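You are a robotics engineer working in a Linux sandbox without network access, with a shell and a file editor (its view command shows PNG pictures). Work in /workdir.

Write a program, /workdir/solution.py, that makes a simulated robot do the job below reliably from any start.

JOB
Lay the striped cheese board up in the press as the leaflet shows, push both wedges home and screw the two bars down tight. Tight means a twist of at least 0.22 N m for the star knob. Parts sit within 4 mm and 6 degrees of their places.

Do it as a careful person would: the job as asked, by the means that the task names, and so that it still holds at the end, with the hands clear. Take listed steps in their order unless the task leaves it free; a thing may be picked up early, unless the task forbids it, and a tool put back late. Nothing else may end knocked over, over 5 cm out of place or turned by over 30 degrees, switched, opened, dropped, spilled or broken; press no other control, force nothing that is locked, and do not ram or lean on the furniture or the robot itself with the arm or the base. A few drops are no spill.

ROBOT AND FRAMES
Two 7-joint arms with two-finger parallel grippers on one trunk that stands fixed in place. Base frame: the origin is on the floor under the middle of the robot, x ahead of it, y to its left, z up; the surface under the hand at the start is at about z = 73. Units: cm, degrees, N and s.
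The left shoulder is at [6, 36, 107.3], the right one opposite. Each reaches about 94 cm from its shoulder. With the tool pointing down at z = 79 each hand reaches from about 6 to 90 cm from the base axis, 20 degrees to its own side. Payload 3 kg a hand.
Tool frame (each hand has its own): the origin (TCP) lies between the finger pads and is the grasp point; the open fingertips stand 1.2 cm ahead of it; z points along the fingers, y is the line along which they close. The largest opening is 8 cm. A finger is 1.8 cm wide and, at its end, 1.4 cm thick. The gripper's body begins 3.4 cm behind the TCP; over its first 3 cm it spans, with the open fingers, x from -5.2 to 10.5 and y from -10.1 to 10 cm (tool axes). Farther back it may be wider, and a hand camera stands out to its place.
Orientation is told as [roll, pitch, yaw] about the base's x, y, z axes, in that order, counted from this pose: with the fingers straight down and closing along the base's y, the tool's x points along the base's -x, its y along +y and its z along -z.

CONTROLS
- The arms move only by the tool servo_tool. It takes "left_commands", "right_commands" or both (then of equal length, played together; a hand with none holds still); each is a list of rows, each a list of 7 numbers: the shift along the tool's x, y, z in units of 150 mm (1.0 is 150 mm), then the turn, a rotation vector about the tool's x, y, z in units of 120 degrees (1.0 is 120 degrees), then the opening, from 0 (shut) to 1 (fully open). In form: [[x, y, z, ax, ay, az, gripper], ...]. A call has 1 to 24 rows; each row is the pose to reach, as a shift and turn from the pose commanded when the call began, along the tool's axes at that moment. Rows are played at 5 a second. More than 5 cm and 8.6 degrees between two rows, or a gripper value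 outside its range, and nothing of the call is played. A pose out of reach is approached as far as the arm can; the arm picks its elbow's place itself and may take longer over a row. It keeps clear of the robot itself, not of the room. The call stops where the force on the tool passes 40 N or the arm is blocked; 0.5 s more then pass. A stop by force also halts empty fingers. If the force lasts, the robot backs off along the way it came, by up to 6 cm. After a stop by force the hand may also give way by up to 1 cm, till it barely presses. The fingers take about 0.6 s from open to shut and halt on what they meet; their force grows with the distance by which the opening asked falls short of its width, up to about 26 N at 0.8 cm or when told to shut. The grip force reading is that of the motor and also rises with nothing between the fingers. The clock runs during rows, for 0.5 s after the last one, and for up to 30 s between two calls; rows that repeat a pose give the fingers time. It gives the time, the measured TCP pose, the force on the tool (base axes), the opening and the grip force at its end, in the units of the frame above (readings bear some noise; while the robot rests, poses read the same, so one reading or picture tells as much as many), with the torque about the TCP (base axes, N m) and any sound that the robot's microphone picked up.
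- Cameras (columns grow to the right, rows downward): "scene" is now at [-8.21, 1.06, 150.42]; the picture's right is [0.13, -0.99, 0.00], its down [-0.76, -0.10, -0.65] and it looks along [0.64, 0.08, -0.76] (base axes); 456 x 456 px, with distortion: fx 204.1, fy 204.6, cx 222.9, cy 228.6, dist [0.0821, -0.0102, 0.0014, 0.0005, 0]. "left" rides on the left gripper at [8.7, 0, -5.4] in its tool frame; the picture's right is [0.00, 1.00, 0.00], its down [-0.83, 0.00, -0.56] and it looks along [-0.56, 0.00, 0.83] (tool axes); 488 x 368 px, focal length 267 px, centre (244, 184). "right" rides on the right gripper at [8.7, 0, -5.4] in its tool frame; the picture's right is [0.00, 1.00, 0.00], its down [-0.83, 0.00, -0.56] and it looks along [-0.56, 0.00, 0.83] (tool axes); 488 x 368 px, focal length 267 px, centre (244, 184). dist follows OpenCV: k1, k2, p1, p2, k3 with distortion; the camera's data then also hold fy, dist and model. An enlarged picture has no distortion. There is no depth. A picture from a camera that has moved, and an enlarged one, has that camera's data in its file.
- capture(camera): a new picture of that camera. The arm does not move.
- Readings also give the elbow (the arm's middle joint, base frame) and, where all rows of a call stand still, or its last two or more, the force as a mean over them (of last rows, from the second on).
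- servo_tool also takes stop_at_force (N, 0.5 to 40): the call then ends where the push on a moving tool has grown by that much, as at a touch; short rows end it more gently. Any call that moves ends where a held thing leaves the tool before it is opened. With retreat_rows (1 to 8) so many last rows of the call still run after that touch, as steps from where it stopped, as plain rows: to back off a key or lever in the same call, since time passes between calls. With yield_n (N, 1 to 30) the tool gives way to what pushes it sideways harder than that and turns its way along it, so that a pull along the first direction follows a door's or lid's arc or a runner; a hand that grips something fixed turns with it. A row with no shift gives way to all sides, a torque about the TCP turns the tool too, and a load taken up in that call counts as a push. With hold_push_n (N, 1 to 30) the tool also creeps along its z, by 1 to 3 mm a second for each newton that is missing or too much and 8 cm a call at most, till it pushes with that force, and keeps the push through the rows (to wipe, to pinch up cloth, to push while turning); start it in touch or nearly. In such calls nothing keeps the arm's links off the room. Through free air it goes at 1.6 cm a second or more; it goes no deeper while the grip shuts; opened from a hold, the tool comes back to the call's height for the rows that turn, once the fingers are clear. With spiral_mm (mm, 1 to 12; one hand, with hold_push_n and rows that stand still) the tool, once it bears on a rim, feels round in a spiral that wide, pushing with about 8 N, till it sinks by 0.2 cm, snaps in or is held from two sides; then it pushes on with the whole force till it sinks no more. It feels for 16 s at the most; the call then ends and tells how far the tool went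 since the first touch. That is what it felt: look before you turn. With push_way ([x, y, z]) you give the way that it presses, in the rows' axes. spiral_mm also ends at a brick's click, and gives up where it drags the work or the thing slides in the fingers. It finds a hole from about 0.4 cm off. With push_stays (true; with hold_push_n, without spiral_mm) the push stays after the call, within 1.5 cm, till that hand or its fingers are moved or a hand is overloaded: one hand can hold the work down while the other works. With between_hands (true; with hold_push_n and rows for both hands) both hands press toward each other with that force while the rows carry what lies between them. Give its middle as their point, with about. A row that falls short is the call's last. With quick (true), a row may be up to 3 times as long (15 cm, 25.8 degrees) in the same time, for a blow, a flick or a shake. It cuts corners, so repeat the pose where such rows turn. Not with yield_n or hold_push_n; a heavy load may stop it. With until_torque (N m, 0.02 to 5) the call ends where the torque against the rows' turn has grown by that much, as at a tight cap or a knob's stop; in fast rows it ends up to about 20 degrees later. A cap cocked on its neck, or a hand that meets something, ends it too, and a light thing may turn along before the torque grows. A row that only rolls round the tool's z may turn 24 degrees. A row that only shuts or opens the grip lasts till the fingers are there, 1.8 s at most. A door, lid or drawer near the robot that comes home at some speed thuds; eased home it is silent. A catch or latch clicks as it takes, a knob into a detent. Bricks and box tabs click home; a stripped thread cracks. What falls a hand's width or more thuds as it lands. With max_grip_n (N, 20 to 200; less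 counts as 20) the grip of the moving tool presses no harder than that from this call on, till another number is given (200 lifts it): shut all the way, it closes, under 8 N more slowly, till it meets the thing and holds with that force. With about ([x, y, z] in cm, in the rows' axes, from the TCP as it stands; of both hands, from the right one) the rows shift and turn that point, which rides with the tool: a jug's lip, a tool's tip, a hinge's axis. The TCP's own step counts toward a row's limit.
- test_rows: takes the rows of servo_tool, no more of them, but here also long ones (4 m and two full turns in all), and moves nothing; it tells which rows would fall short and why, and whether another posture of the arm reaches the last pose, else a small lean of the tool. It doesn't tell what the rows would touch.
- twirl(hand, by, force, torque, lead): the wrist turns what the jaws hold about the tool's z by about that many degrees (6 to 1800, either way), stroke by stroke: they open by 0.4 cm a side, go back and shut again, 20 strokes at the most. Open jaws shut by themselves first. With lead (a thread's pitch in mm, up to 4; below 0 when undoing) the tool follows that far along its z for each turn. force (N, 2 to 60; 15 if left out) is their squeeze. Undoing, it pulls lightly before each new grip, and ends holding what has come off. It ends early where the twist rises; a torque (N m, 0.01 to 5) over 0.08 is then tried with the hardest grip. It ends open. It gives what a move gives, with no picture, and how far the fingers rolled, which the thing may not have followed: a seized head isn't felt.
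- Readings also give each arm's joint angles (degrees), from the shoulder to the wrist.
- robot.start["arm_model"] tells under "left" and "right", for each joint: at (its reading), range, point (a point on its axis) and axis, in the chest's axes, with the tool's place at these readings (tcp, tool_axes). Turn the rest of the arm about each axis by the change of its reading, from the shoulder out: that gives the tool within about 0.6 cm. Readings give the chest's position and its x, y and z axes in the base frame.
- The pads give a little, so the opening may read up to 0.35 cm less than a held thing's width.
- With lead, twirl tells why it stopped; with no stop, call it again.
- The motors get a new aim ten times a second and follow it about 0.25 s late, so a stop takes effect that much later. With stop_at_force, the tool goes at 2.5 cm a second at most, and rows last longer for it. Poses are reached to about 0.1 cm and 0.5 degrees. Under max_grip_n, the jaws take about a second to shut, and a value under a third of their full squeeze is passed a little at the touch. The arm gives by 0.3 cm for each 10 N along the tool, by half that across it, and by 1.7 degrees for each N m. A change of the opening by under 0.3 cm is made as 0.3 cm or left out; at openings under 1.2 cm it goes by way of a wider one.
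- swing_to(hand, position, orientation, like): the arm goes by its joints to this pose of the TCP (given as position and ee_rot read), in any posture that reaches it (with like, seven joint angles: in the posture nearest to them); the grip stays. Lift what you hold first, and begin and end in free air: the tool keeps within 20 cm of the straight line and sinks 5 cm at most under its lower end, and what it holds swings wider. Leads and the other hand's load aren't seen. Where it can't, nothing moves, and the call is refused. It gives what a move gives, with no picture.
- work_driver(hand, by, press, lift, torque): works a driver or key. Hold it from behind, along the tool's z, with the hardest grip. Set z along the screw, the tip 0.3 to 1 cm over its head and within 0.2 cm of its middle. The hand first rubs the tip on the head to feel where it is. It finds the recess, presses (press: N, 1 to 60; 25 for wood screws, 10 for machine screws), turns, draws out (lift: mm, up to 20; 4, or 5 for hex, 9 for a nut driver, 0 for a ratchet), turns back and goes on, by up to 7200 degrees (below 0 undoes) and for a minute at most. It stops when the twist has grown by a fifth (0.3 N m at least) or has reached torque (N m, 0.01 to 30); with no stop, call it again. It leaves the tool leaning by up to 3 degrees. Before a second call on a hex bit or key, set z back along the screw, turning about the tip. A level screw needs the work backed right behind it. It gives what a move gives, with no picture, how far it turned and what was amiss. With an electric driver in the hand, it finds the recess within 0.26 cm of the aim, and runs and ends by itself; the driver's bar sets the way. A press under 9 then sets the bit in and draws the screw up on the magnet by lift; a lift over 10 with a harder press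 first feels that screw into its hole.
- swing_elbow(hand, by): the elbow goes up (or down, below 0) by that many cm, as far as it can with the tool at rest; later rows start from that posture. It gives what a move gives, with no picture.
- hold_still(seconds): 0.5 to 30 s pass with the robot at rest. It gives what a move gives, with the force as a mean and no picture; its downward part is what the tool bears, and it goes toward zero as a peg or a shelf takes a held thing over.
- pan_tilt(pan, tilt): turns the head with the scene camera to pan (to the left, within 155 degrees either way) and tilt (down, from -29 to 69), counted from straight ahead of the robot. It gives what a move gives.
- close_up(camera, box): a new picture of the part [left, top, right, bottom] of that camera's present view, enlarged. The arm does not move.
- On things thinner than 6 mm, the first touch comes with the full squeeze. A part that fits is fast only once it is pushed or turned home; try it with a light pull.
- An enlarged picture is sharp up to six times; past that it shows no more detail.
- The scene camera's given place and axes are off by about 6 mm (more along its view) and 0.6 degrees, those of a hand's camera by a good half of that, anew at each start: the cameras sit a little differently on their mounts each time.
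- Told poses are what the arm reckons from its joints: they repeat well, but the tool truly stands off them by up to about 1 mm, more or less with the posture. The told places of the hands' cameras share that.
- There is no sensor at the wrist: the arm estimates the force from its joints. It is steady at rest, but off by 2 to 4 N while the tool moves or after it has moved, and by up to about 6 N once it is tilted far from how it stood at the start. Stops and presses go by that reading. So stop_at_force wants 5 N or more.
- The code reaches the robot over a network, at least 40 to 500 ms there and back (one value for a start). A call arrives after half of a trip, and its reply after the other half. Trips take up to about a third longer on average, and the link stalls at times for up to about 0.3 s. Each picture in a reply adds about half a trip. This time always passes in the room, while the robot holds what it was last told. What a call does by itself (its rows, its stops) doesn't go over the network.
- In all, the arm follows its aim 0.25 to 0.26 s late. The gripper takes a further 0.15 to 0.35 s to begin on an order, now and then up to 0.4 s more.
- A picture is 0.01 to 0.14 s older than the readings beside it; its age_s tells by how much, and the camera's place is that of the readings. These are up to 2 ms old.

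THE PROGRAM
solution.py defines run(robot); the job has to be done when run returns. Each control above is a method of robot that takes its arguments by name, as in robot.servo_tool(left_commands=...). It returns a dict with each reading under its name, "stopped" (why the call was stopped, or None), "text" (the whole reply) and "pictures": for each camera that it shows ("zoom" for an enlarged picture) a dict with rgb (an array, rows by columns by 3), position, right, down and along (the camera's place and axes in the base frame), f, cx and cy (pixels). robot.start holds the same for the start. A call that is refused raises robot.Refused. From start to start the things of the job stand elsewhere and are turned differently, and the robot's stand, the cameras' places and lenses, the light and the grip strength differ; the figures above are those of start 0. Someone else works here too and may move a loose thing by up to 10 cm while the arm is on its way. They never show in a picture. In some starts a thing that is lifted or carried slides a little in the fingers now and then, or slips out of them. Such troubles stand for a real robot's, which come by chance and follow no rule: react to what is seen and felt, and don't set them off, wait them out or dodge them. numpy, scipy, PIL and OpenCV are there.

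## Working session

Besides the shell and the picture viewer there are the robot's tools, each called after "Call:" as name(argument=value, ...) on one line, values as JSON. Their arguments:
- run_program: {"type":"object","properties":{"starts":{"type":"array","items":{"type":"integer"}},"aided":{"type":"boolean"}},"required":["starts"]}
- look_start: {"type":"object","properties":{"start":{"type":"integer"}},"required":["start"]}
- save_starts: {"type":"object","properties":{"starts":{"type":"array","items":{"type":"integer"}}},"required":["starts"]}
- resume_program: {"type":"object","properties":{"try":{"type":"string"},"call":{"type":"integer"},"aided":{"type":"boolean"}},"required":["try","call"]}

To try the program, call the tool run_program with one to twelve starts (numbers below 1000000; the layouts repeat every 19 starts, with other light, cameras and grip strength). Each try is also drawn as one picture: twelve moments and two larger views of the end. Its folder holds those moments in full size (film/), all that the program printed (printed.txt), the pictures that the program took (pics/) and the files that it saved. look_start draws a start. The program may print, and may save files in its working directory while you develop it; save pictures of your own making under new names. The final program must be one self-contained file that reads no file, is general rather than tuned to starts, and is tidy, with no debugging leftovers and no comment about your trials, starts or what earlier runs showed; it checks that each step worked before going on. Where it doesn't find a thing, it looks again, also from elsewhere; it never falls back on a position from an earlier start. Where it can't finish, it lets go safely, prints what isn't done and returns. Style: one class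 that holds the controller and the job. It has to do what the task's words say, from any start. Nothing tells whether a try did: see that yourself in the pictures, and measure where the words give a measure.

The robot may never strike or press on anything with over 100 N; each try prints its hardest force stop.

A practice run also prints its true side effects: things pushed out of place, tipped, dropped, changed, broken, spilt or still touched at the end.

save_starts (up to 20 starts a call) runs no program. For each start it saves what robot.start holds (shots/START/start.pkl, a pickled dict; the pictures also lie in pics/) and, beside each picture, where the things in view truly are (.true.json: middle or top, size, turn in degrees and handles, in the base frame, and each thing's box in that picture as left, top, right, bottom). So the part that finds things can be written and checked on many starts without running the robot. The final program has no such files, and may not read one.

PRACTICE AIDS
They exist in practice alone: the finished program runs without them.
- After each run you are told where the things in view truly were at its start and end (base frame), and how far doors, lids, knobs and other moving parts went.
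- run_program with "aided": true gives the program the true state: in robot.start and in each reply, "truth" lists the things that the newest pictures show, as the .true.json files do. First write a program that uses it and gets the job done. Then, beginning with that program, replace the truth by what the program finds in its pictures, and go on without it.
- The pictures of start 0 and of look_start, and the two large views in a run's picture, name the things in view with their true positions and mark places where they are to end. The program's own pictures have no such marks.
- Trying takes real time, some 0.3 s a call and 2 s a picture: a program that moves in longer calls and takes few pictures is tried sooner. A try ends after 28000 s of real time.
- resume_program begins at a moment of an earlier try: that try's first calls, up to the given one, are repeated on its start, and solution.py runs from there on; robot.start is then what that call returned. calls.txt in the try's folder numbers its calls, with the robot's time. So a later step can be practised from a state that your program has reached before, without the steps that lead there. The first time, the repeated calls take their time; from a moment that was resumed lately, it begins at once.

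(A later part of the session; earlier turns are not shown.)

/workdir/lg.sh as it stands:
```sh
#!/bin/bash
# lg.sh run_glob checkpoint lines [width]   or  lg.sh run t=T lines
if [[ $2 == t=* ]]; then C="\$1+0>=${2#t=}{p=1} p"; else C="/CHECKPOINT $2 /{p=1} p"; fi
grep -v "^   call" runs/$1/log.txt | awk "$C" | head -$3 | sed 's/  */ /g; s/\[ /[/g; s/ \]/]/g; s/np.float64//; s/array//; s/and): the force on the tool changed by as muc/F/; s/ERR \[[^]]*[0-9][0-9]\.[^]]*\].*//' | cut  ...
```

```bash
cd /workdir && ls runs | tail -12; ls runs/024_start5; grep -h "wedge [23]0" runs/024_*/log.txt runs/023_*/log.txt | head -70
```

```text
023_start14
023_start15
023_start2
023_start6
024_start0
024_start1
024_start15
024_start3
024_start4
024_start5
024_start7
024_start8
calls.txt
film.png
log.txt
printed.txt
solution.py
state0.pkl
state1.pkl
state10.pkl
state11.pkl
state2.pkl
state3.pkl
state4.pkl
state5.pkl
state6.pkl
state7.pkl
state8.pkl
state9.pkl
842 wedge 20 [ 0.06  0.05 -0.01] [-7.8 -4.4 17.3]
845 wedge 30 [ 0.07  0.05 -0.01] [-13.7  -7.7  30. ]
940 wedge 20 [0.09 0.01 0.45] [-3.8 -3.4 15.6]
942 wedge 30 [ 0.07  0.01 -0.02] [-9.  -6.6 29.1]
945 wedge 30 [ 0.07  0.01 -0.02] [-9.8 -7.1 31. ]
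977 wedge 20 [0.07 0.04 0.02] [-6.5 -4.3 13.9]
979 wedge 30 [0.07 0.04 0.01] [-11.5  -8.   29.2]
1083 wedge 20 [0.06 0.08 0.48] [-4.2 -2.7 19.4]
1086 wedge 30 [0.13 0.11 0.47] [-5.  -4.6 29.1]
1271 wedge 20 [-0.06  0.05  0.09] [-5.  -1.4 12.7]
1274 wedge 30 [-0.05  0.07  0.  ] [-10.   -5.4  28.6]
1276 wedge 30 [-0.05  0.07  0.  ] [-10.   -5.5  28.8]
1096 wedge 20 [0.03 0.05 0.06] [-7.6 -3.5 19.7]
1099 wedge 30 [0.04 0.05 0.06] [-12.4  -5.9  31.1]
1192 wedge 20 [0.05 0.1  0.07] [-6.5 -2.8 20.9]
1195 wedge 30 [0.05 0.11 0.07] [-10.4  -5.1  31.5]
940 wedge 20 [ 0.11  0.09 -0.02] [-2.4  1.2 17. ]
942 wedge 30 [ 0.11  0.09 -0.02] [-8.4 -1.6 29.9]
1005 wedge 20 [ 0.12  0.04 -0.04] [-2.9  0.4 19.3]
1008 wedge 30 [ 0.12  0.04 -0.04] [-7.1 -1.8 29.8]
987 wedge 20 [ 0.19 -0.08  0.01] [-3.1 -3.  19.7]
990 wedge 30 [ 0.2  -0.08  0.01] [-8.1 -5.  30.8]
1092 wedge 20 [0.08 0.12 0.01] [-3.2 -2.1 17.3]
1094 wedge 30 [0.08 0.12 0.  ] [-8.4 -4.7 30.9]
935 wedge 20 [0.14 0.45 1.47] [-3.2  4.3 19.6]
938 wedge 30 [0.17 0.49 1.44] [-7.7  1.6 30.2]
1366 wedge 20 [0.12 0.08 0.02] [-5.3 -3.5 20.4]
1369 wedge 30 [0.14 0.09 0.02] [-8.4 -3.9 29.2]
949 wedge 20 [ 0.11  0.12 -0.07] [-3.8 -2.2 20.1]
952 wedge 30 [ 0.11  0.13 -0.08] [-7.5 -4.6 29.4]
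1059 wedge 20 [ 0.1   0.03 -0.06] [-3.7 -5.5 20.6]
1062 wedge 30 [ 0.1   0.03 -0.06] [-6.7 -7.5 28.7]
886 wedge 20 [ 0.09  0.09 -0.03] [-6.3 -2.8 20.3]
888 wedge 30 [ 0.08  0.1  -0.04] [-10.8  -5.1  29.7]
944 wedge 20 [-0.    0.11 -0.05] [-4.5 -2.  20.5]
946 wedge 30 [-0.    0.11 -0.05] [-8.5 -4.5 30.6]
858 wedge 20 [ 0.01 -0.03 -0.04] [-5.4 -6.4 18.2]
860 wedge 30 [ 0.02 -0.03 -0.05] [-9.6 -6.7 29.4]
912 wedge 20 [ 0.04 -0.   -0.05] [-5.8 -2.9 20.3]
914 wedge 30 [ 0.04 -0.01 -0.05] [-7.  -4.7 30.3]
813 wedge 20 [ 0.02 -0.15 -0.07] [-8.1 -9.1 20.7]
815 wedge 30 [ 0.03 -0.15 -0.07] [-11.9 -11.4  29.9]
866 wedge 20 [ 0.06  0.02 -0.09] [-10.7  -6.2  20.5]
869 wedge 30 [ 0.06  0.02 -0.09] [-14.5  -8.3  30.3]
934 wedge 20 [ 0.03 -0.02 -0.  ] [-9.3 -4.  21. ]
936 wedge 30 [ 0.04 -0.02 -0.  ] [-10.3  -5.2  29.5]
996 wedge 20 [0.02 0.12 0.01] [-9.1 -1.5 19.6]
999 wedge 30 [0.02 0.12 0.01] [-13.4  -3.3  29.9]
964 wedge 20 [ 0.02  0.13 -0.05] [-10.5  -3.3  19.8]
966 wedge 30 [ 0.02  0.14 -0.05] [-14.7  -5.4  29. ]
1060 wedge 20 [ 0.09 -0.    0.07] [-4.5 -4.2 14.3]
1063 wedge 30 [ 0.08 -0.04 -0.05] [-9.  -6.8 30. ]
1065 wedge 30 [ 0.08 -0.04 -0.05] [-8.9 -6.7 30. ]
941 wedge 20 [0.07 0.04 0.06] [-7.3 -5.1 20. ]
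944 wedge 30 [0.1  0.03 0.06] [-9.5 -6.  29.8]
1029 wedge 20 [ 0.01 -0.02 -4.53] [-8.6 -6.1 19.7]
1032 wedge 30 [ 0.01 -0.02 -4.53] [-12.9  -8.3  29.7]
1159 wedge 20 [0.06 0.02 0.07] [-7.5 -5.7 20.7]
1162 wedge 30 [0.06 0.01 0.06] [-11.6  -7.8  30.5]
1124 wedge 20 [0.08 0.06 0.33] [-1.8 -3.1 15.8]
1127 wedge 30 [0.06 0.06 0.01] [-8.7 -5.  31.4]
1130 wedge 30 [0.07 0.06 0.01] [-7.9 -4.7 29.5]
1263 wedge 20 [ 0.12  0.07 -0.01] [-1.3  0.  18.8]
1265 wedge 30 [ 0.12  0.07 -0.01] [-5.2 -2.3 29.7]
825 wedge 20 [ 0.02  0.01 -0.04] [-8.5 -3.7 20. ]
828 wedge 30 [ 0.02 -0.   -0.05] [-12.5  -5.7  29.3]
974 wedge 20 [ 0.03  0.06 -0.03] [-7.1 -2.6 19.6]
976 wedge 30 [ 0.03  0.06 -0.04] [-11.   -5.   29.9]
```

```bash
cd /workdir && cat src/50_survey.py; ./lg.sh 024_start1 12 40 170 | grep -v joints
```

```text
    # ---------------------------------------------------------------- finding the parts

    def solids(self, parts=()):
        """The convex pieces of the press and of some parts, which may hide other things."""
        things = [(PRESS, self.press)] + [(part.shape, part.at) for part in parts]
        return [moved_planes(at, planes) for shape, at in things
                for planes in shape.solids[:4] + shape.solids[12:]]

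    def blockers(self, views, points, parts):
        """Those solids that stand between any of the views and the points."""
        return [planes for planes in self.solids(parts)
                if any(hidden_by(planes, view.camera[:3, 3], points).any() for view in views)]

    def best_views(self, views, points, count):
        """The views that show the points best."""
        merits = [self.in_sight(view, points).mean()
                  / np.linalg.norm(view.camera[:3, 3] - points.mean(0)) for view in views]
        return [views[k] for k in np.argsort(merits)[::-1][:count] if merits[k] > 0]

    @staticmethod
    def outside(part, points):
        """How far points lie outside the box of a part."""
        return (np.abs(carry(inverse(part.at), points)) - part.shape.half).max(-1)

    def unexplained(self, points, parts, margin):
        """Which of the points belong neither to the press nor to one of the parts."""
        local = carry(inverse(self.press), points)
        gaps = [(local @ planes[:, :3].T + planes[:, 3]).max(1) for planes in PRESS.solids]
        return np.min(gaps + [self.outside(part, points) for part in parts], 0) > margin

    def colour_likeness(self, views, kind, points, blockers=()):
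        """How well, 0 to 1, each point has the colour of that kind of part; NaN if unseen."""
        total, count = 0, 0
        for view in views:
            lab = sample(view.lab, project(view, points))
            lightness = lab[:, :1] + 16
            tint = np.hstack([np.log(lightness), lab[:, 1:] / lightness]) - TINTS[kind]
            self.last_tint = np.median(tint, 0) + TINTS[kind]  # DEV
            spread = 0.15 if kind == "knob" else 0.09 + 0.16 * np.linalg.norm(TINTS[kind][1:])
            seen = self.in_sight(view, points, blockers)
            total += seen / (1 + np.sum((tint / (0.5, spread, spread)) ** 2, 1) ** 2)
            count += seen
        return total / np.where(count, count, np.nan)

    @staticmethod
    def upper_face(shape, at, rows, columns, share=0.6):
        """A grid of points on the middle of the face that looks up, or a ring round its bore."""
        if shape is KNOB and at[2, 2] < -0.7:
            return carry(at, np.insert(circle(0.65, rows * columns), 2, -shape.half[2], 1))
        axis = np.abs(at[2, :3]).argmax()
        grid = list(itertools.product(np.linspace(-share, share, rows),
                                      np.linspace(-0.5, 0.5, columns)))
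        if shape is KNOB and axis < 2:
            return carry(at, np.insert(grid, 2, 0.5, 1) * shape.half)
        return carry(at, np.insert(grid, axis, np.sign(at[2, axis]), 1) * shape.half)

    def colour_fit(self, views, kind, at, blockers=()):
        """How well, 0 to 1, the face that looks up has the colour of that kind of part."""
        spots = self.upper_face(SHAPES[kind], at, 9, 3, 0.8 if kind in BEAMS else 0.5)
        likeness = self.colour_likeness(views, kind, spots + 0.05 * UP, blockers)
        return np.nansum(likeness) / (np.isfinite(likeness).sum() + 0.1)

    def plainness(self, views, shape, at):
        """Near 1 if the face that looks up is plain, near 0 if it is as busy as a drawing."""
        spots = self.upper_face(shape, at, 7, 6)
        faces = [sample(view.lab, project(view, spots)).reshape(7, 6, 3) for view in views]
        steps = [np.linalg.norm(np.diff(faces, axis=axis), axis=3).mean() for axis in (1, 2)]
        return 1 / (1 + (np.mean(steps) / 9) ** 6)

    def flatness(self, views, at):
        """How well, up to 1, two views of a place agree if it is a picture on a slanting sheet."""
        grid, best = self.level_grid((-2.5, -3.5), (3.5, 3.5), 0.15, 0), 0
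        for tilt, yaw, depth in itertools.product((53, 60, 67), (-7, 0, 7), np.arange(-2, 3, 0.1)):
            sheet = carry(pose(at[:3, 3], turn(UP * yaw) @ turn((0, -tilt, 0))), grid + depth * UP)
            pixels = [project(view, sheet) for view in views]
            seen = np.all([sample(view.free, spot) for view, spot in zip(views, pixels)], 0)
            patches = [sample(view.lab, spot) for view, spot in zip(views, pixels)]
            a, b = (unit((cv2.blur(p, (2, 2)) - cv2.blur(p, (8, 8)))[seen].ravel()) for p in patches)
            best = max(best, a @ b)
        return best

    def judged(self, views, kind, at, blockers=()):
        """A part's record, with a score from its edges, its ends, its colour and its place."""
        shape = SHAPES[kind]
        score = self.support(views, shape, at, blockers)
        if shape.ends:
            seen = [self.support(views, end, at, blockers) for end in shape.ends
                    if sum(len(self.visible_edges(v, end, at, blockers)) for v in views) > 6]
            score = 0.6 * score + 0.4 * min(seen, default=0.3)
        else:
            score *= self.plainness(views, shape, at)
        score *= (0.4 + 0.6 * self.colour_fit(views, kind, at, blockers)) * self.footing(shape, at)
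        return Record(kind=kind, shape=shape, at=at, score=score, misses=0, visits=0)

    def over_press(self, at, margin=0):
        return np.abs(carry(inverse(self.press), at[:3, 3])[:2]).max() < 14 + margin

    def footing(self, shape, at):
        """1 if a part could lie so; 0 if it would float, sink into the bench or be a decoy."""
        foot = carry(at, shape.points)[:, 2].min()
        ceiling = STUD_TOP + 1 if self.over_press(at, shape.half[0] / 2) else 0.5
        x, y, z = (self.decoys - at[:3, 3]).T
        if foot > self.press[2, 3] + ceiling or np.any((x * x + y * y < 0.3) & (z > -0.9)):
            return 0
        around = self.ground[self.ground_tree.query(at[:2, 3], 60)[1]]
        ringed = not shape.ends and np.linalg.norm((around.mean(0) - at[:3, 3])[:2]) < 2
        ground = np.percentile(around[:, 2], 12) if ringed else BENCH
        return np.interp(foot - ground, (-1.8, -0.4), (0, 1))

    def polished(self, views, finds, blockers, keep, reach=0.5):
        """The best of some rough finds, drawn onto the edges; a new tilt has to be worth it."""
        fits = []
        for part in sorted(finds, key=lambda part: -part.score)[:keep]:
            for stiffness in (FREE,) if part.shape.ends else (FREE, LEVEL):
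                at = self.fit(views, part.shape, part.at, reach, stiffness, blockers)
                fits.append((self.judged(views, part.kind, at, blockers), stiffness is LEVEL))
        return max(fits, key=lambda fit: fit[0].score + 0.04 * fit[1], default=(None,))[0]

    def turned_right(self, views, part, blockers):
        """Decides between the ways in which a part would look almost the same."""
        if part.score < (0.7 if part.shape.ends else 0.4) * LEAST_SCORE:
            return part
        finds = [self.judged(views, part.kind, part.at @ twin, blockers)
                 for twin in part.shape.look_alikes]
        return self.polished(views, finds, blockers, len(finds), 0.4)

    @staticmethod
    def lines_in(view):
        """Straight edges of a view, in space, that are long enough to belong to a strip or bar."""
        for channel in (2.5 * view.lab[..., 0], 3 * view.lab[..., 1] + 2 * view.lab[..., 2] + 20):
            found = cv2.createLineSegmentDetector().detect(np.uint8(np.clip(channel, 0, 255)))[0]
            for ends in [] if found is None else found.reshape(-1, 2, 2):
                if np.linalg.norm(ends[1] - ends[0]) < 25:
                    continue
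                pixels = np.linspace(*ends, 20)
                points = on_level(view, pixels, sample(view.heights, pixels / 2)[:, None])
                points = points[np.isfinite(points[:, 2])]
                if len(points) >= 8:
                    a, b = (np.median(half, 0) for half in np.array_split(points, 2))
                    if 2.5 < np.linalg.norm(b - a) < 15 and abs(unit(b - a)[2]) < 0.4:
                        yield np.array([1.5 * a - 0.5 * b, 1.5 * b - 0.5 * a])

    def beam_along(self, ends, views, kinds, known):
        """The strip or bar that best explains a line in space as one of its upper edges."""
        along = unit(ends[1] - ends[0])
        across = unit(np.cross(UP, along))
        frame = pose(ends.mean(0), np.column_stack([along, across, np.cross(along, across)]))
        spine = carry(frame, [(x, 0, 0) for x in range(-12, 13, 4)])
        views = self.best_views(views, spine, 7)[::2]
        blockers = self.blockers(views, spine - 2 * UP, known)
        finds = []
        for side, kind in itertools.product((-1, 1), kinds if views else ()):
            shape = SHAPES[kind]
            guesses = [frame @ spin((roll, 0, 0)) @ pose(
                np.abs(turn((quarter, 0, 0)) @ shape.half) * (0, side, -1), turn((quarter, 0, 0)))
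                for roll in (0, -25, 25) for quarter in ((0,) if shape is WIDE else (0, 90))]
            if self.colour_fit(views, kind, guesses[0], blockers) > 0.2:
                slide = max(shape.half[0] - np.linalg.norm(ends[1] - ends[0]) / 2, 0) + 1.5
                finds += [self.judged(views, kind, at, blockers) for at in self.hunt(
                    views, shape, guesses, (slide, 0.25, 0.25), 0.25, 2, blockers, frame)]
        best = self.polished(views, [p for p in finds if p.score > 0.15], blockers, 3)
        return best and self.turned_right(views, best, blockers)

    def find_beams(self, views, kinds, known):
        """All strips and bars of those kinds that the views show, besides the known parts."""
        found, tried = [], np.zeros((0, 2, 3))
        lines = [ends for view in views[::2] for ends in self.lines_in(view)
                 if BENCH + 1 < ends[:, 2].mean() < self.press[2, 3] + 8]
        for ends in sorted(lines, key=lambda ends: -np.linalg.norm(ends[1] - ends[0])):
            sure = known + [part for part in found if part.score > 0.6]
            points = np.linspace(*ends, 5)[1:-1]
            if (not self.unexplained(points, sure, 0.5).any()
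                    or np.sum(off_lines(points, tried).max(0) < 0.4) >= 2):
                continue
            tried = np.vstack([tried, ends[None]])
            part = self.beam_along(ends, views, kinds, sure)
            if part and part.score > LEAST_SCORE:
                found.append(part)
        return self.without_doubles(found, known)

    @staticmethod
    def ways_to_lie(kind):
        """Orientations to try for a wedge or knob: on its foot, on another side, and leaning."""
        if kind == "wedge":
            leaning = [(roll, pitch) for roll in (0, 30, 60) for pitch in range(0, 180, 30)
                       if roll or pitch % 90]
            return [[turn(UP * yaw) @ turn((roll, 0, 0)) @ turn((0, pitch, 0))
                     for roll, pitch in tilts for yaw in range(0, 360, 15)]
                    for tilts in ([(0, 0)], [(90, 0), (-90, 0), (0, -90), (0, 98), (180, 0)], leaning)]
        tiers = (([0], range(0, 60, 10), [0]), ([180], range(0, 60, 10), [0]),
                 ([51, 90], range(0, 360, 8), [0]), ([28, 150], range(0, 360, 20), [0, 15, 30, 45]))
        return [[turn(UP * yaw) @ turn((roll, 0, 0)) @ turn(UP * lobe)
                 for roll, yaw, lobe in itertools.product(*tier)] for tier in tiers]

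    def patches(self, views, kind, points):
        """Middles of the patches among some points that have the colour of a kind of part."""
        points = thinned(points[np.argsort(-points[:, 2])], (1, 1, 1000))
        weights, middles = np.nan_to_num(self.colour_likeness(views, kind, points)) ** 2, []
        heaps = cKDTree(points).query_ball_point(points, 2.2)
        for heap in sorted(heaps, key=lambda heap: -weights[heap].sum()):
            if weights[heap].sum() < 1:
                break
            middle = np.average(points[heap], 0, weights[heap])
            if all(np.linalg.norm(middle - other) > 2.8 for other in middles):
                middles.append(middle)
        return middles[:40]

    def small_near(self, views, kind, middle, known, tiers=None):
        """The wedge or knob that fits best about a place, its likelier ways to lie tried first."""
        shape, best = SHAPES[kind], None
        middle = np.r_[middle[:2], max(middle[2], self.ground_at(middle[None])[0][0] + 1.2)]
        blockers = self.blockers(views, middle + shape.points, known)
        for ways in self.ways_to_lie(kind)[:tiers]:
            guesses = [pose(middle, axes) for axes in ways]
            for span, step, keep in (((2, 2, 0.8), 0.4, 12), ((0.9, 0.9, 0.45), 0.15, 5)):
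                guesses = self.hunt(views, shape, guesses, span, step, keep, blockers)
            finds = [self.judged(views, kind, at, blockers) for at in guesses]
            part = self.turned_right(views, self.polished(views, finds, blockers, 2), blockers)
            if not best or part.score > best.score + 0.04:
                best = part
            if best.score > CLEAR_SCORE:
                break
        return best

    def find_small(self, views, kind, surfaces, known):
        """Wedges or knobs where the relief stands out, has their colour and is within reach."""
        def about(middle, tiers=None):
            near = self.best_views(views, middle + SHAPES[kind].points, 7)[::2]
            return self.small_near(near, kind, middle, known, tiers)

        reach = np.min([np.linalg.norm((surfaces - shoulder)[:, :2], axis=1)
                        for shoulder in self.shoulder.values()], 0)
        points = surfaces[(surfaces[:, 2] > np.minimum(self.ground_at(surfaces)[0], BENCH + 1) + 0.7)
                          & (surfaces[:, 2] < self.press[2, 3] + 9) & (reach < 94)
                          & self.unexplained(surfaces, known, 0.8)]
        middles = [top - UP * 0.6 * SHAPES[kind].half[2]
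                   for top in (self.patches(views, kind, points) if len(points) else ())]
        standing = [about(middle, 1) for middle in middles]
        found = self.without_doubles([part for part in standing if part.score > 0.64], known)
        order = [k for k in np.argsort([-part.score for part in standing])
                 if self.unexplained(middles[k][None], found, 1.5)[0]]
        for k in order[:10]:
            if sum(part.score > 0.64 for part in found) < self.missing()[kind]:
                found = self.without_doubles(found + [about(middles[k])], known)
        return [part for part in found if part.score > LEAST_SCORE]

    def without_doubles(self, found, known):
        """The finds, best first, less those that claim the space of the press or a better one."""
        kept = []
        for part in sorted(found, key=lambda part: -part.score):
            core = list(itertools.product(np.linspace(-0.6, 0.6, 9), *[(-0.6, 0.6)] * 2))
            if self.unexplained(carry(part.at, core * part.shape.half), known + kept, 0).all():
                kept.append(part)
        return kept
987 CHECKPOINT 12 call 672
987 STEP wedge [-3.3 -9.8 2.3]
994 inspected wedge [94.43 -26.08 76.5] [0.05 1. 0.] [-0. -0. 1.] 0.77 ERR [0.03 -0.08 -0.] yaw 87.0 tilt 0
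1001 last look right [0.01 0. -0.] 0.34 cost 22.5 rot [0.1, -40.4, 8.9] grip [0.82 0. 1.73]
1001 TROUBLE the wedge is not where it was
1007 inspected wedge [94.4 -26.08 76.52] [0.05 1. 0.] [-0. -0. 1.] 0.74 ERR [0. -0.08 0.02] yaw 87.0 tilt 0
1014 last look right [-0.01 0.02 -0.] 0.43 cost 21.73 rot [1.2, -42.9, 2.7] grip [0.68 0. 1.94]
1020 closed 3.04 3.1 [0.02 0. 0.05]
1022 load 3.04 [0.27 0.22 0.08 0.29] [0.81 0.02 -0.94] [0. -11.6 0.01] ERR [-1.29 -0.34 0.] yaw 91.0 tilt 7
1022 put aside [58. -18. 76.4] [-0. 0. 1.] ((90.00000000000001), ([42.76, -0. , 0.]))
1037 straighten right [-53.9, 50.7, 59.2, 131.3, 2.9, 21.7, -98.0]
1046 straightened [-29.9, -30.1, 7.3, 152.9, 4.3, 57.2, -25.7] None
1052 inspected wedge [57.52 -17.99 76.49] [-1. -0. 0.] [0. -0. 1.] 0.76 ERR [-0.08 -0.09 -0.01] yaw -180.0 tilt 0
1054 last look right [-0.02 0. -0.] 0.53 cost 0.16 rot [0.1, -0.1, -0.2] grip [0. 0. 1.62]
1059 closed 3.59 3.6 [0.01 0.02 0.]
1061 load 3.59 [0.81 0.81 0.58 0.64] [-0.04 -0. 0.01] [0. -0. -0.] ERR [0.02 -0.08 -0.04] yaw -180.0 tilt 0
1065 load 3.59 [0.77 0.77 0.5 0.54] [0.02 -0.01 0.01] [0. 0.06 -0.] ERR [0.04 -0.03 -0.05] yaw -90.0 tilt 0
1065 aim right [0.03 0. -0.] -0.08 0.65 True
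1072 down 0.03 [-0.01 -0.01] [-1.9 -1.8 1.6] hand): the force on the tool changed by as mu
1083 wedge 20 [0.06 0.08 0.48] [-4.2 -2.7 19.4]
1086 wedge 30 [0.13 0.11 0.47] [-5. -4.6 29.1]
1094 press right [66.34 6.16 76.9] -0.08 0.71
1094 confirm wedge [0.07 0.9 0.51] [-18.39 -1.1 -178.] 0.56 ERR [-0.17 0.27 -1.3] yaw -90.0 tilt 87
1099 inspected wedge [63.21 -3.96 80.52] [-0. -0.05 1.] [-0.03 1. 0.05] 0.79 ERR [0.01 -0.06 0.02] yaw -90.0 tilt 87
1108 last look right [0.03 -0. 0.] 0.75 cost 16.77 rot [-0.6, 49.2, 91.1] grip [-0.47 0. 0.64]
1115 closed 3.59 3.6 [0.02 0.04 0.04]
1117 load 3.59 [0.68 0.35 0.56 0.41] [-0.01 -0. -0.01] [-0. 0.03 0.01] ERR [0.01 -0.05 -0.05] yaw -91.0 tilt 87
1117 put aside [62. -20. 76.49] [0. 0.1 0.99] ((89.99999999999999), ([32.03, -0. , 0.]))
1127 straighten right [-47.5, 50.7, 53.7, 123.0, -15.4, 25.7, -81.2]
1137 straightened [-29.5, -30.3, 7.1, 153.2, 4.0, 56.9, -25.7] None
1142 inspected wedge [62.01 -20.31 76.4] [0. -1. 0.] [-0. 0. 1.] 0.76 ERR [0.01 -0.11 -0.1] yaw -90.0 tilt 0
1147 last look right [-0.02 0.01 0.] 0.65 cost 0.07 rot [-0.2, 0.0, 90.0] grip [0. 0. 1.62]
```

```bash
cd /workdir && ls *.py *.sh | tr '\n' ' '; grep -l "b64encode" *.py *.sh; cat ed.py; cat lint.py; cat src/40_see.py src/45_press.py src/48_relief.py
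```

```text
base.py build.sh dump.py e1.py e2.py e3.py e4.py e5.py e6.py ed.py fitpress.py lg.sh lib.py lint.py mont.py off.py p.py p1.py p2.py p3.py p4.py p5.py par.sh pk.py pk.sh solution.py stats.py t1.py t10.py t11.py t12.py t13.py t14.py t2.py t20.py t21.py t22.py t23.py t24.py t25.py t26.py t3.py t30.py t31.py t32.py t33.py t34.py t35.py t36.py t37.py t38.py t39.py t4.py t40.py t41.py t5.py t50.py t51.py t52.py t53.py t54.py t55.py t56.py t57.py t58.py t59.py t6.py t7.py t8.py t9.py tri.py x.py import glob
def sub(a,b):
    fs=[f for f in glob.glob('/workdir/src/*.py') if a in open(f).read()]
    assert len(fs)==1,(a,fs)
    s=open(fs[0]).read(); assert s.count(a)==1,(a,s.count(a)); open(fs[0],'w').write(s.replace(a,b))
def redef(name,text):
    """replace a function or method (with its decorator) by text"""
    import re
    for f in glob.glob('/workdir/src/*.py'):
        s=open(f).read(); m=re.search(r'^( *)(@.*\n *)?def %s\('%name,s,re.M)
        if m:
            ind=len(m.group(1)); e=re.compile(r'\n+(?= {0,%d}\S)'%ind).search(s,m.end())
            end=e.start() if e else len(s.rstrip())
            open(f,'w').write(s[:m.start()]+text.strip('\n')+s[end:] if text else s[:m.start()].rstrip('\n')+s[end:]); return
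    assert 0,name
import ast,builtins,sys
src=open('solution.py').read(); t=ast.parse(src)
cls=[n for n in t.body if isinstance(n,ast.ClassDef)][0]
M={f.name:f for f in cls.body if isinstance(f,ast.FunctionDef)}; F={f.name:f for f in t.body if isinstance(f,ast.FunctionDef)}
attrs={n.attr for n in ast.walk(cls) if isinstance(n,ast.Attribute) and isinstance(n.ctx,ast.Store)}
def chk(c,f,skip):
    a=[x.arg for x in f.args.args][skip:]
    if any(isinstance(x,ast.Starred) for x in c.args): return
    n=len(c.args)+sum(k.arg in a for k in c.keywords)
    if n<len(a)-len(f.args.defaults) or len(c.args)>len(a) and not f.args.vararg: print('ARGS',c.lineno,f.name)
used=set()
for c in ast.walk(t):
    if isinstance(c,ast.Attribute):
        used.add(c.attr)
        if isinstance(c.value,ast.Name) and c.value.id=='self' and c.attr not in M and c.attr not in attrs and c.lineno<cls.end_lineno: print('ATTR',c.lineno,c.attr)
    if isinstance(c,ast.Name) and isinstance(c.ctx,ast.Load): used.add(c.id)
    if isinstance(c,ast.Call):
        if isinstance(c.func,ast.Attribute) and getattr(c.func.value,'id','')=='self' and c.func.attr in M: chk(c,M[c.func.attr],0 if M[c.func.attr].decorator_list else 1)
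        if isinstance(c.func,ast.Name) and c.func.id in F: chk(c,F[c.func.id],0)
G={n.id for s in t.body if not isinstance(s,(ast.FunctionDef,ast.ClassDef)) for n in ast.walk(s) if isinstance(n,ast.Name) and isinstance(n.ctx,ast.Store)}|{(a.asname or a.name) for s in t.body if isinstance(s,(ast.Import,ast.ImportFrom)) for a in s.names}
for f in list(M.values())+list(F.values()):
    loc={n.id for n in ast.walk(f) if isinstance(n,ast.Name) and isinstance(n.ctx,ast.Store)}|{n.arg for n in ast.walk(f) if isinstance(n,ast.arg)}|{n.name for n in ast.walk(f) if isinstance(n,(ast.FunctionDef,ast.ExceptHandler))}|{a.name for n in ast.walk(f) if isinstance(n,ast.Import) for a in n.names}
    for n in ast.walk(f):
        if isinstance(n,ast.Name) and n.id not in loc|G|set(F)|set(dir(builtins))|{cls.name,'Spy'}: print('NAME',n.lineno,n.id)
    for n in (loc-{f.name})&set(F): print('SHADOW',f.name,n)
print('unused',[n for n in list(M)+list(F)+list(G) if n not in used])
print('long',[i+1 for i,l in enumerate(src.split('\n')) if len(l)>100 and 'DEV' not in l])

    # ---------------------------------------------------------------- seeing

    def picture(self, hand, around=None):
        """A view from a hand's camera, enlarged about the given points if there are any."""
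        if around is None:
            return self.view_of(self.robot.capture(camera=hand)["pictures"][hand], hand)
        whole = self.whole_picture[hand]
        size = np.array(whole["rgb"].shape[1::-1])
        lens = Record(focal=whole["f"], centre=np.array([whole["cx"], whole["cy"]]))
        pixels = np.clip(project(lens, around, self.tool(hand) @ CAMERA_MOUNT), 0, size)
        half = size / 2 * np.clip((np.ptp(pixels, axis=0) / size).max(), 0.45, 1)
        middle = np.clip((pixels.min(0) + pixels.max(0)) / 2, half, size - half)
        box = np.r_[middle - half, middle + half].round().astype(int).tolist()
        return self.view_of(self.robot.close_up(camera=hand, box=box)["pictures"]["zoom"], hand)

    def view_of(self, picture, hand=None):
        """A picture in Lab colours with its camera and a mask of what the fingers leave free."""
        told = pose(picture["position"],
                    np.transpose([picture["right"], picture["down"], picture["along"]]))
        error = self.mount_error.get(hand, pose())
        rgb = np.asarray(picture["rgb"], np.float32) / 255
        balanced = np.clip(rgb * np.float32(self.balance.get(hand, 1)), 0, 1)
        view = Record(picture=picture, told=told, camera=told @ error, focal=picture["f"],
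                      centre=np.array([picture["cx"], picture["cy"]]) - 0.5,
                      lab=cv2.GaussianBlur(cv2.cvtColor(balanced, cv2.COLOR_RGB2Lab), (0, 0), 0.7),
                      free=np.zeros(rgb.shape[:2], np.uint8), grain=None)
        view.free[3:-3, 3:-3] = 1
        for side in (-1, 1) if hand else ():
            pad = self.width(hand) / 2
            finger = np.vstack([corners((-1.1, pad - 0.1, -1), (1.05, pad + 1.5, 1.3)),
                                corners((-1.3, pad, -4), (1.3, pad + 2.9, -3))]) * (1, side, 1)
            mask_out(view, project(view, finger, CAMERA_MOUNT @ error))
        return view

    @staticmethod
    def in_sight(view, points, blockers=()):
        eye = view.camera[:3, 3]
        seen = sample(view.free, project(view, points)) > 0
        seen &= (points - eye) @ view.camera[:3, 2] > 2
        for planes in blockers:
            seen &= ~hidden_by(planes, eye, points)
        return seen

    def visible_edges(self, view, shape, at, blockers=()):
        """The shape's outline and sharp edges that the view should show."""
        eye = carry(inverse(at), view.camera[:3, 3])
        points, _, one, other = shape.edges.transpose(1, 0, 2)
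        facing = [np.sum(normals * (eye - points), 1) > 0 for normals in (one, other)]
        shown = (facing[0] != facing[1]) | (facing[0] & (np.sum(one * other, 1) < 0.6))
        for planes in shape.solids:
            shown &= ~hidden_by(planes, eye, points)
        return shape.edges[shown & self.in_sight(view, carry(at, points), blockers)]

    @staticmethod
    def match_edges(view, edges, at, reach, stride=1):
        """Looks up to reach pixels across each edge sample for a step in colour, a stride wide."""
        start, middle, end = (project(view, carry(at, edges[:, 0] + k * edges[:, 1]))
                              for k in (-1, 0, 1))
        across = unit(end - start)[:, ::-1] * (1, -1)
        offsets = np.arange(-round(2 * reach) - 2 - stride, round(2 * reach) + 3 + stride) / 2
        grid = (middle[:, None, None] + across[:, None, None] * offsets[:, None, None]
                + (end - start)[:, None, None] * np.linspace(-0.35, 0.35, 4)[:, None])
        profile = sample(view.lab, grid).sum(2) / 4
        steps = np.linalg.norm(profile[:, 2 * stride:] - profile[:, :-2 * stride], axis=2)
        before, peak, after = steps[:, :-2], steps[:, 1:-1], steps[:, 2:]
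        offsets = offsets[stride + 1:-stride - 1]
        strength = (peak >= after) * (peak > before) * peak ** 2 / (peak ** 2 + 4.0 * stride)
        best = np.arange(len(edges)), np.argmax(strength * np.exp(-1.2 * (offsets / reach) ** 2), 1)
        bend = np.minimum(before[best] - 2 * peak[best] + after[best], -1e-6)
        offset = offsets[best[1]] + np.clip(0.25 * (before[best] - after[best]) / bend, -0.3, 0.3)
        return Record(across=across, offset=offset, strength=strength[best])

    @staticmethod
    def edge_slopes(view, points, across, frame):
        """Pixels by which points move across their edges per cm and degree of a frame's motion."""
        local = carry(inverse(view.camera), points)
        slope = np.column_stack([across, -np.sum(across * local[:, :2], 1) / local[:, 2]])
        slope = (slope * view.focal / local[:, 2:]) @ view.camera[:3, :3].T @ frame[:3, :3]
        return np.hstack([slope, np.radians(np.cross(carry(inverse(frame), points), slope))])

    def fit(self, views, shape, at, reach=0.6, stiffness=FREE, blockers=(), rounds=7):
        """Draws a shape onto the edges in the views from up to reach cm away.

        The stiffness holds it back, along and about the base axes, at the pose it came with.
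        """
        travel, stiffness, sights = np.zeros(6), np.array(stiffness, float), []
        for count in range(rounds):
            if count % 3 == 0:
                sights = [(view, self.visible_edges(view, shape, at, blockers)) for view in views]
            normal, pull = np.diag(stiffness + DAMPING), -stiffness * travel
            for view, edges in sights:
                if len(edges) < 4:
                    continue
                scale = pixels_per_cm(view, at)
                least = max(2, 0.11 * scale)
                pixels = least * max(reach * scale / least, 1) ** max(1 - count / (rounds - 1.5), 0)
                found = self.match_edges(view, edges, at, pixels)
                weight = found.strength / (1 + (2.5 * found.offset / pixels) ** 2)
                slopes = self.edge_slopes(view, carry(at, edges[:, 0]), found.across,
                                          pose(at[:3, 3]))
                normal += slopes.T @ (slopes * weight[:, None])
                pull += slopes.T @ (weight * found.offset)
            step = np.linalg.solve(normal, pull)
            travel += step
            at = pose(at[:3, 3] + step[:3], turn(step[3:]) @ at[:3, :3])
        return at

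    def support(self, views, shape, at, blockers=()):
        """The share, 0 to 1, of the shape's visible edges that the views do show."""
        shares = [np.zeros(4)]
        for view in views:
            edges = self.visible_edges(view, shape, at, blockers)
            if len(edges):
                slack = max(1.3, 0.11 * pixels_per_cm(view, at))
                found = self.match_edges(view, edges, at, 2 * slack, int(1.45 * slack))
                shares.append(found.strength * np.exp(-(found.offset / slack) ** 2))
        return np.concatenate(shares).mean()

    @staticmethod
    def grain(view, blur):
        """Edges that stand out in a view, as the cosine and sine of twice their angle."""
        if view.grain is None:
            right, down = (cv2.Sobel(view.lab, -1, *way, scale=0.125) for way in ((1, 0), (0, 1)))
            doubled = np.dstack([np.sum(right ** 2 - down ** 2, 2), np.sum(2 * right * down, 2)])
            strongest = cv2.dilate(np.linalg.norm(doubled, axis=2), np.ones((5, 5)))
            view.grain = np.int8(127 * doubled * (view.free / (strongest + 2.0 ** 2))[..., None])
        grain = view.grain * np.float32(np.hypot(blur, 0.8) / 0.8 / 127)
        return cv2.GaussianBlur(grain, (0, 0), blur) - cv2.blur(grain, (2 * round(5 * blur) + 1,) * 2)

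    def hunt(self, views, shape, guesses, span, step, keep, blockers=(), frame=None):
        """Shifts each guessed pose over a grid; gives the few poses that meet most edges."""
        shifts = np.array(list(itertools.product(
            *(np.arange(-round(s / step), round(s / step) + 1) * step for s in span))))
        if frame is not None:
            shifts = shifts @ frame[:3, :3].T
        grains = [self.grain(view, max(0.7 * step * pixels_per_cm(view, guesses[0]), 0.8))
                  for view in views]
        found = []
        for guess in guesses:
            total, count = np.zeros(len(shifts)), 20
            for view, grain in zip(views, grains):
                edges = self.visible_edges(view, shape, guess, blockers)[::2]
                if len(edges) == 0:
                    continue
                points = carry(guess, edges[:, 0])
                u, v = unit(project(view, carry(guess, edges[:, 0] + edges[:, 1]))
                            - project(view, points)).T
                local = (np.float32(carry(inverse(view.camera), points))[:, None]
                         + np.float32(shifts @ view.camera[:3, :3]))
                pixels = local[..., :2] * (view.focal / local[..., 2:]) + np.float32(view.centre)
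                total += np.einsum("esk,ke->s", sample(grain, pixels),
                                   np.float32([v * v - u * u, -2 * u * v]))
                count += len(edges)
            found.append((total.max() / count, pose(shifts[total.argmax()]) @ guess))
        return [at for _, at in sorted(found, key=lambda pair: -pair[0])[:keep]]

    # ---------------------------------------------------------------- the press and the cameras

    @staticmethod
    def level_grid(low, high, cell, height):
        x, y = np.meshgrid(np.arange(low[0], high[0], cell), np.arange(low[1], high[1], cell),
                           indexing="ij")
        return np.dstack([x, y, np.full_like(x, height, float)])

    def spot_press(self):
        """Finds the press roughly, as a white square in a wooden frame, with the head camera."""
        for pan in (None, 0, 25, -25):
            if pan is not None:
                self.reading = self.robot.pan_tilt(pan=pan, tilt=46)
            whole = self.view_of(self.robot.capture(camera="scene")["pictures"]["scene"])
            area = corners((40, -42, BENCH), (100, 42, BENCH)) @ turn(UP * (pan or 0)).T
            pixels = np.clip(project(whole, area), 0, whole.free.shape[::-1])
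            box = np.r_[pixels.min(0), pixels.max(0)].astype(int).tolist()
            view = self.view_of(self.robot.close_up(camera="scene", box=box)["pictures"]["zoom"])
            grid = self.level_grid((20, -70), (110, 70), 1.0, BENCH + 4)
            lab = sample(view.lab, project(view, grid))
            white = lab[..., 0] - 2 * lab[..., 2]
            frame = [np.roll(cv2.blur(white, size), shift, axis)
                     for axis, size in ((0, (19, 1)), (1, (1, 19))) for shift in (-12, 12)]
            score = cv2.blur(white, (17, 17)) - np.max(frame, 0)
            middle = grid[np.unravel_index(score.argmax(), score.shape)]
            guesses = [pose(middle, turn(UP * yaw)) for yaw in range(0, 360, 4)]
            found = [self.fit([view], PRESS, at, 0.8, SLIDING)
                     for at in self.hunt([view], PRESS, guesses, (3, 3, 0), 0.5, 6)]
            best = max(found, key=lambda at: self.support([view], PRESS, at))
            if score.max() > 10 and self.support([view], PRESS, best) > 0.35:
                return best
        raise RuntimeError("the press is nowhere to be seen")

    def circle_press(self, hand):
        """Pictures of the press from all round."""
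        views = []
        for yaw, pitch, distance in ((180, 22, 31), (135, 0, 32), (90, -15, 29), (90, 12, 27),
                                     (45, 0, 30), (0, 12, 30), (0, -20, 31), (-40, 0, 32)):
            tool = self.hand_pose((0, 0, 0), -yaw * SIDE[hand]) @ spin((0, pitch, 0))
            tool[:3, 3] = self.press[:3, 3] - tool[:3, :3] @ (
                CAMERA_MOUNT[:3, 3] + distance * np.array([-0.42, 0, 0.91]))
            self.rest(hand, self.within_reach(hand, tool))
            views.append(self.picture(hand))
        return views

    def calibrate(self, hand, ring, others):
        """Learns from the press how this hand's camera sits on its mount and shows colours."""
        self.solve_mount(hand, ring, others)
        rails = carry(self.press, [(x, y, 1.9) for x in range(-6, 7) for y in (-12.4, 12.4)]
                      + [(x, y, 0.8) for y in range(-8, 9, 2) for x in (-11.8, 11.8)])
        colours = np.vstack([sample(np.float32(view.picture["rgb"]), project(view, rails))[
            self.in_sight(view, rails)] for view in ring + others])
        wood = np.median(colours, 0)
        self.balance[hand] = RAIL_COLOUR / wood * wood.mean() / RAIL_COLOUR.mean()

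    def solve_mount(self, hand, ring, others):
        """Fits the camera's error and the press: first to each view's own find, then to edges."""
        guesses = [self.press @ spin(UP * yaw) for yaw in (0, 90, 180, 270)]
        guess = self.hunt(ring, PRESS, guesses, (3.5, 3.5, 1), 0.5, 1)[0]
        views = ring + [view for view in others
                        if self.in_sight(view, carry(guess, PRESS.points)).mean() > 0.4]
        finds = []
        for view in views:
            near = [guess @ spin(UP * yaw) for yaw in (-3, -1.5, 0, 1.5, 3)]
            at = self.hunt([view], PRESS, near, (1.6, 1.6, 0.6), 0.2, 1)[0]
            finds.append(self.fit([view], PRESS, at, 0.3))
        press, error = guess, pose()
        for reach in (0, 0, 0, 0, 0, 0, 0, 4, 3, 3, 2.5, 2, 2, 2, 2, 2):
            normal = np.diag(np.r_[MOUNT_STIFFNESS, DAMPING + LEVEL])
            pull = np.r_[-np.r_[error[:3, 3], turn_of(error)] * MOUNT_STIFFNESS, FREE]
            for view, find in zip(views, finds):
                edges = self.visible_edges(view, PRESS, press)
                found = self.match_edges(view, edges, press, reach or 2)
                points = carry(press, edges[:, 0])
                if not reach:
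                    seen = project(view, carry(find, edges[:, 0]), view.told)
                    found.offset = np.sum((seen - project(view, points)) * found.across, 1)
                    found.strength = 1
                weight = found.strength / (1 + (found.offset / (reach / 3 or 2)) ** 2)
                slopes = np.hstack([-self.edge_slopes(view, points, found.across, view.camera),
                                    self.edge_slopes(view, points, found.across, press)])
                normal += slopes.T @ (slopes * weight[:, None])
                pull += slopes.T @ (weight * found.offset)
            step = np.linalg.solve(normal, pull)
            error = error @ pose(step[:3], turn(step[3:6]))
            press = press @ pose(step[6:9], turn(UP * step[11]))
            for view in ring + others:
                view.camera = view.told @ error
            if reach == 2.5:
                press = max((press, press @ spin(UP * 180)),
                            key=lambda at: self.support(views, PRESS, at))
        quality = self.support(views, PRESS, press)
        self.log("calibrated", hand, len(views), press[:3, 3], turn_of(press)[2], error[:3, 3], turn_of(error), quality)  # DEV
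        if quality < 0.4:
            raise RuntimeError(f"the {hand} camera does not make out the press")
        self.press, self.mount_error[hand] = press, error

    # ---------------------------------------------------------------- the relief of the bench

    def half_bench(self, hand, shift=0):
        """The rows and columns of places from which a hand sees its half of the bench."""
        x, y = self.press[:2, 3]
        return (x + np.array([12, -4 - shift, -22 - 2 * shift]),
                y + SIDE[hand] * (np.arange(4, 50, 7) + shift))

    def overfly(self, hand, rows, columns):
        """Overlapping pictures of the bench, taken along a zigzag."""
        views, farthest = [], self.press[0, 3] + 12
        for row, x in enumerate(np.clip(rows, 30, farthest)):
            for stop, y in enumerate(columns[::-1 if row % 2 else 1]):
                tool = self.hand_pose((x + 2.5 * (-1) ** stop, y, OVERHEAD), 0,
                                      (0, 0.41 * (farthest - x), 0))
                self.rest(hand, self.within_reach(hand, tool))
                views.append(self.picture(hand))
        return views

    @staticmethod
    def texture(view):
        """The fine detail of a view at half size, with the same contrast everywhere."""
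        small = cv2.resize(view.lab, None, fx=0.5, fy=0.5, interpolation=cv2.INTER_AREA)
        fine = small - cv2.GaussianBlur(small, (0, 0), 2.5)
        fine /= np.sqrt(cv2.blur(np.sum(fine ** 2, 2), (5, 5)) + 0.7 ** 2)[..., None]
        return fine * cv2.erode(view.free, np.ones((9, 9)))[::2, ::2, None]

    def sweep_heights(self, view, others):
        """For every other pixel, the height at which the other views agree with it, or NaN."""
        own, *textures = (self.texture(v) for v in [view] + others)
        marks = np.float32([(60, 10), (180, 10), (180, 90), (60, 90)])
        eye = view.camera[2, 3]
        levels = eye - 1 / np.linspace(1 / (eye - BENCH + 3), 1 / 8, 110)
        likeness = []
        for level in levels:
            points = on_level(view, 2 * marks + 0.5, level)
            warped = sum(cv2.warpPerspective(texture, cv2.getPerspectiveTransform(
                np.float32(project(other, points) - 0.5) / 2, marks), own.shape[1::-1])
                for other, texture in zip(others, textures))
            likeness.append(cv2.blur(cv2.transform(warped * own, np.ones((1, 3))), (7, 7)))
        best, peak = np.argmax(likeness, 0), np.max(likeness, 0)
        rival = np.max([layer * (np.abs(best - k) > 3) for k, layer in enumerate(likeness)], 0)
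        return np.where((peak > 1.1) & (rival < 0.7 * peak) & (best > 0), np.float32(levels)[best], np.nan)

    def relief(self, views):
        """Points on the edges of things, where several views agree, and on all surfaces seen."""
        edges, surfaces = [], []
        for view in views:
            near = sorted(views, key=lambda v: np.linalg.norm(v.camera[:3, 3] - view.camera[:3, 3]))
            view.heights = self.sweep_heights(view, near[1:4])
            slope = np.sqrt(sum(np.sum(cv2.Sobel(view.lab, -1, *way) ** 2, 2)
                                for way in ((1, 0), (0, 1))))
            sharp = (slope > 0.6 * cv2.dilate(slope, np.ones((19, 19))))[::2, ::2]
            rows, columns = np.nonzero(np.isfinite(view.heights))
            pixels = 2 * np.column_stack([columns, rows])
            points = on_level(view, pixels, view.heights[rows, columns, None])
            steep = rays(view, pixels)[:, 2] < -0.25
            edges.append(thinned(points[steep & sharp[rows, columns]], 0.4))
            surfaces.append(thinned(points[steep], 0.9))
        return agreed(edges, 0.4, 3), agreed(surfaces, 0.9, 2)
```

```bash
cd /workdir && grep -h UNDO runs/024_*/log.txt | sed 's/  */ /g' | cut -c1-150; grep -h twirl runs/024_start3/log.txt | sed 's/  */ /g' | cut -c1-170 | tail -22; tail -5 runs/024_start3/calls.txt | cut -c1-200; cat runs/024_start3/printed.txt | head
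```

```text
2222 UNDO right 3.5 [-0.24 -0.07 0.08 -0.24 0.19 0.14 0. -0.03 0.03 -0.16 -0.17 -0.13 -0.23]
2261 UNDO left 3.5 [-0.17 -0.26 -0.2 -0.17 -0.41 -0.09 -0.36 -0.32 -0.38 -0.42 -0.37 -0.29 -0.29]
2500 UNDO right 3.47 [ 0.13 -0.27 0.18 -0.31 0.08 0.18 -0.01 0.08 0.16 0.07 0.04 -0.22 0.03]
2535 UNDO left 3.47 [-0.29 -0.85 -0.71 -0.42 -0.86 -0.56 -0.71 -0.61 -0.65 -0.72 -0.5 -0.39 -0.75]
2580 UNDO right 3.51 [-0.03 -0.17 -0.26 -0.19 -0.21 -0.2 -0.17 -0.24 -0.17 -0.1 -0.08 -0.29 -0.29]
2622 UNDO left 3.51 [-0.3 -0.42 -0.41 -0.4 0.07 -0.17 -0.2 -0.04 -0.13 -0.04 -0.08 -0.26 -0.17]
2494 UNDO right 3.48 [ 0.14 -0.23 -0.4 -0.42 -0.45 -0.43 -0.3 -0.41 -0.36 -0.28 -0.22 -0.28 -0.36]
2538 UNDO left 3.48 [ 0.2 -0.36 -0.39 -0.44 -0.42 -0.26 -0.52 -0.48 -0.6 -0.4 -0.63 -0.71 -0.35]
2350 UNDO right 3.49 [ 0.01 -0.14 -0.29 -0.17 -0.24 -0.35 -0.01 -0.37 -0.33 -0.06 -0.21 -0.12 -0.04]
2396 UNDO left 3.49 [ 0.01 -0.35 -0.27 -0.15 -0.44 -0.53 -0.34 -0.71 -0.69 -0.5 -0.4 -0.56 -0.7 ]
2628 UNDO right 3.47 [ 0.38 0.19 0.01 -0.03 -0.11 -0.26 0. -0.13 -0.23 0.05 0.1 0. -0.04]
2678 UNDO left 3.5 [ 0.13 -0.65 -0.29 -0.23 -0.18 -0.21 -0.02 -0.37 -0.36 -0.41 -0.3 -0.24 -0.11]
2315 UNDO right 3.5 [-0.15 -0.13 -0.26 -0.25 -0.41 -0.25 -0.33 -0.26 0.06 -0.13 -0.21 -0.35 -0.05]
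2354 UNDO left 3.5 [-0.19 -0.36 -0.55 -0.15 -0.25 -0.52 -0.4 -0.29 -0.4 -0.4 -0.01 -0.41 0.03]
1281 twirl 950.0 [ 8.14 12.25 6.65] 35.9 None
1323 twirl 530.0 [ 8.13 12.27 6.42] 36.4 None
1500 twirl 940.0 [ 8.12 -12.35 6.52] -17.6 None
1542 twirl 540.0 [ 8.1 -12.3 6.34] -16.9 None
1705 twirl 970.0 [-8.26 12.19 6.77] 47.3 None
1747 twirl 510.0 [-8.28 12.21 6.63] 43.8 None
1924 twirl 950.0 [ -8.29 -12.35 6.92] -29.6 None
1967 twirl 530.0 [ -8.35 -12.29 6.85] -21.2 None
2028 twirl 234.0 [ 8.11 12.2 6.49] 3.6 the twist at the wrist rose to the torque asked for
2073 twirl 149.0 [ 8.06 -12.18 6.54] -18.6 the twist at the wrist rose to the torque asked for
2126 twirl 214.0 [-8.28 12.16 6.44] 25.2 the twist at the wrist rose to the torque asked for
2172 twirl 131.0 [ -8.27 -12.22 6.51] 18.2 the twist at the wrist rose to the torque asked for
2210 twirl 10.0 [ 8.11 12.21 6.56] 32.0 the twist at the wrist rose to the torque asked for
2287 twirl 193.0 [ 8.11 -12.24 6.35] 36.5 the twist at the wrist rose to the torque asked for
2327 twirl 10.0 [-8.24 12.11 6.49] 45.7 the twist at the wrist rose to the torque asked for
2365 twirl 2.0 [ -8.24 -12.26 6.58] 45.6 the twist at the wrist rose to the torque asked for
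2404 twirl 1.0 [ 8.1 12.2 6.52] 24.9 the twist at the wrist rose to the torque asked for
2445 twirl 1.0 [ 8.2 -12.29 6.55] 49.2 the twist at the wrist rose to the torque asked for
1000 2536.6 s servo_tool
1001 2537.9 s servo_tool
1002 2540.6 s servo_tool
1003 2542.4 s servo_tool
1004 2546.9 s servo_tool
```

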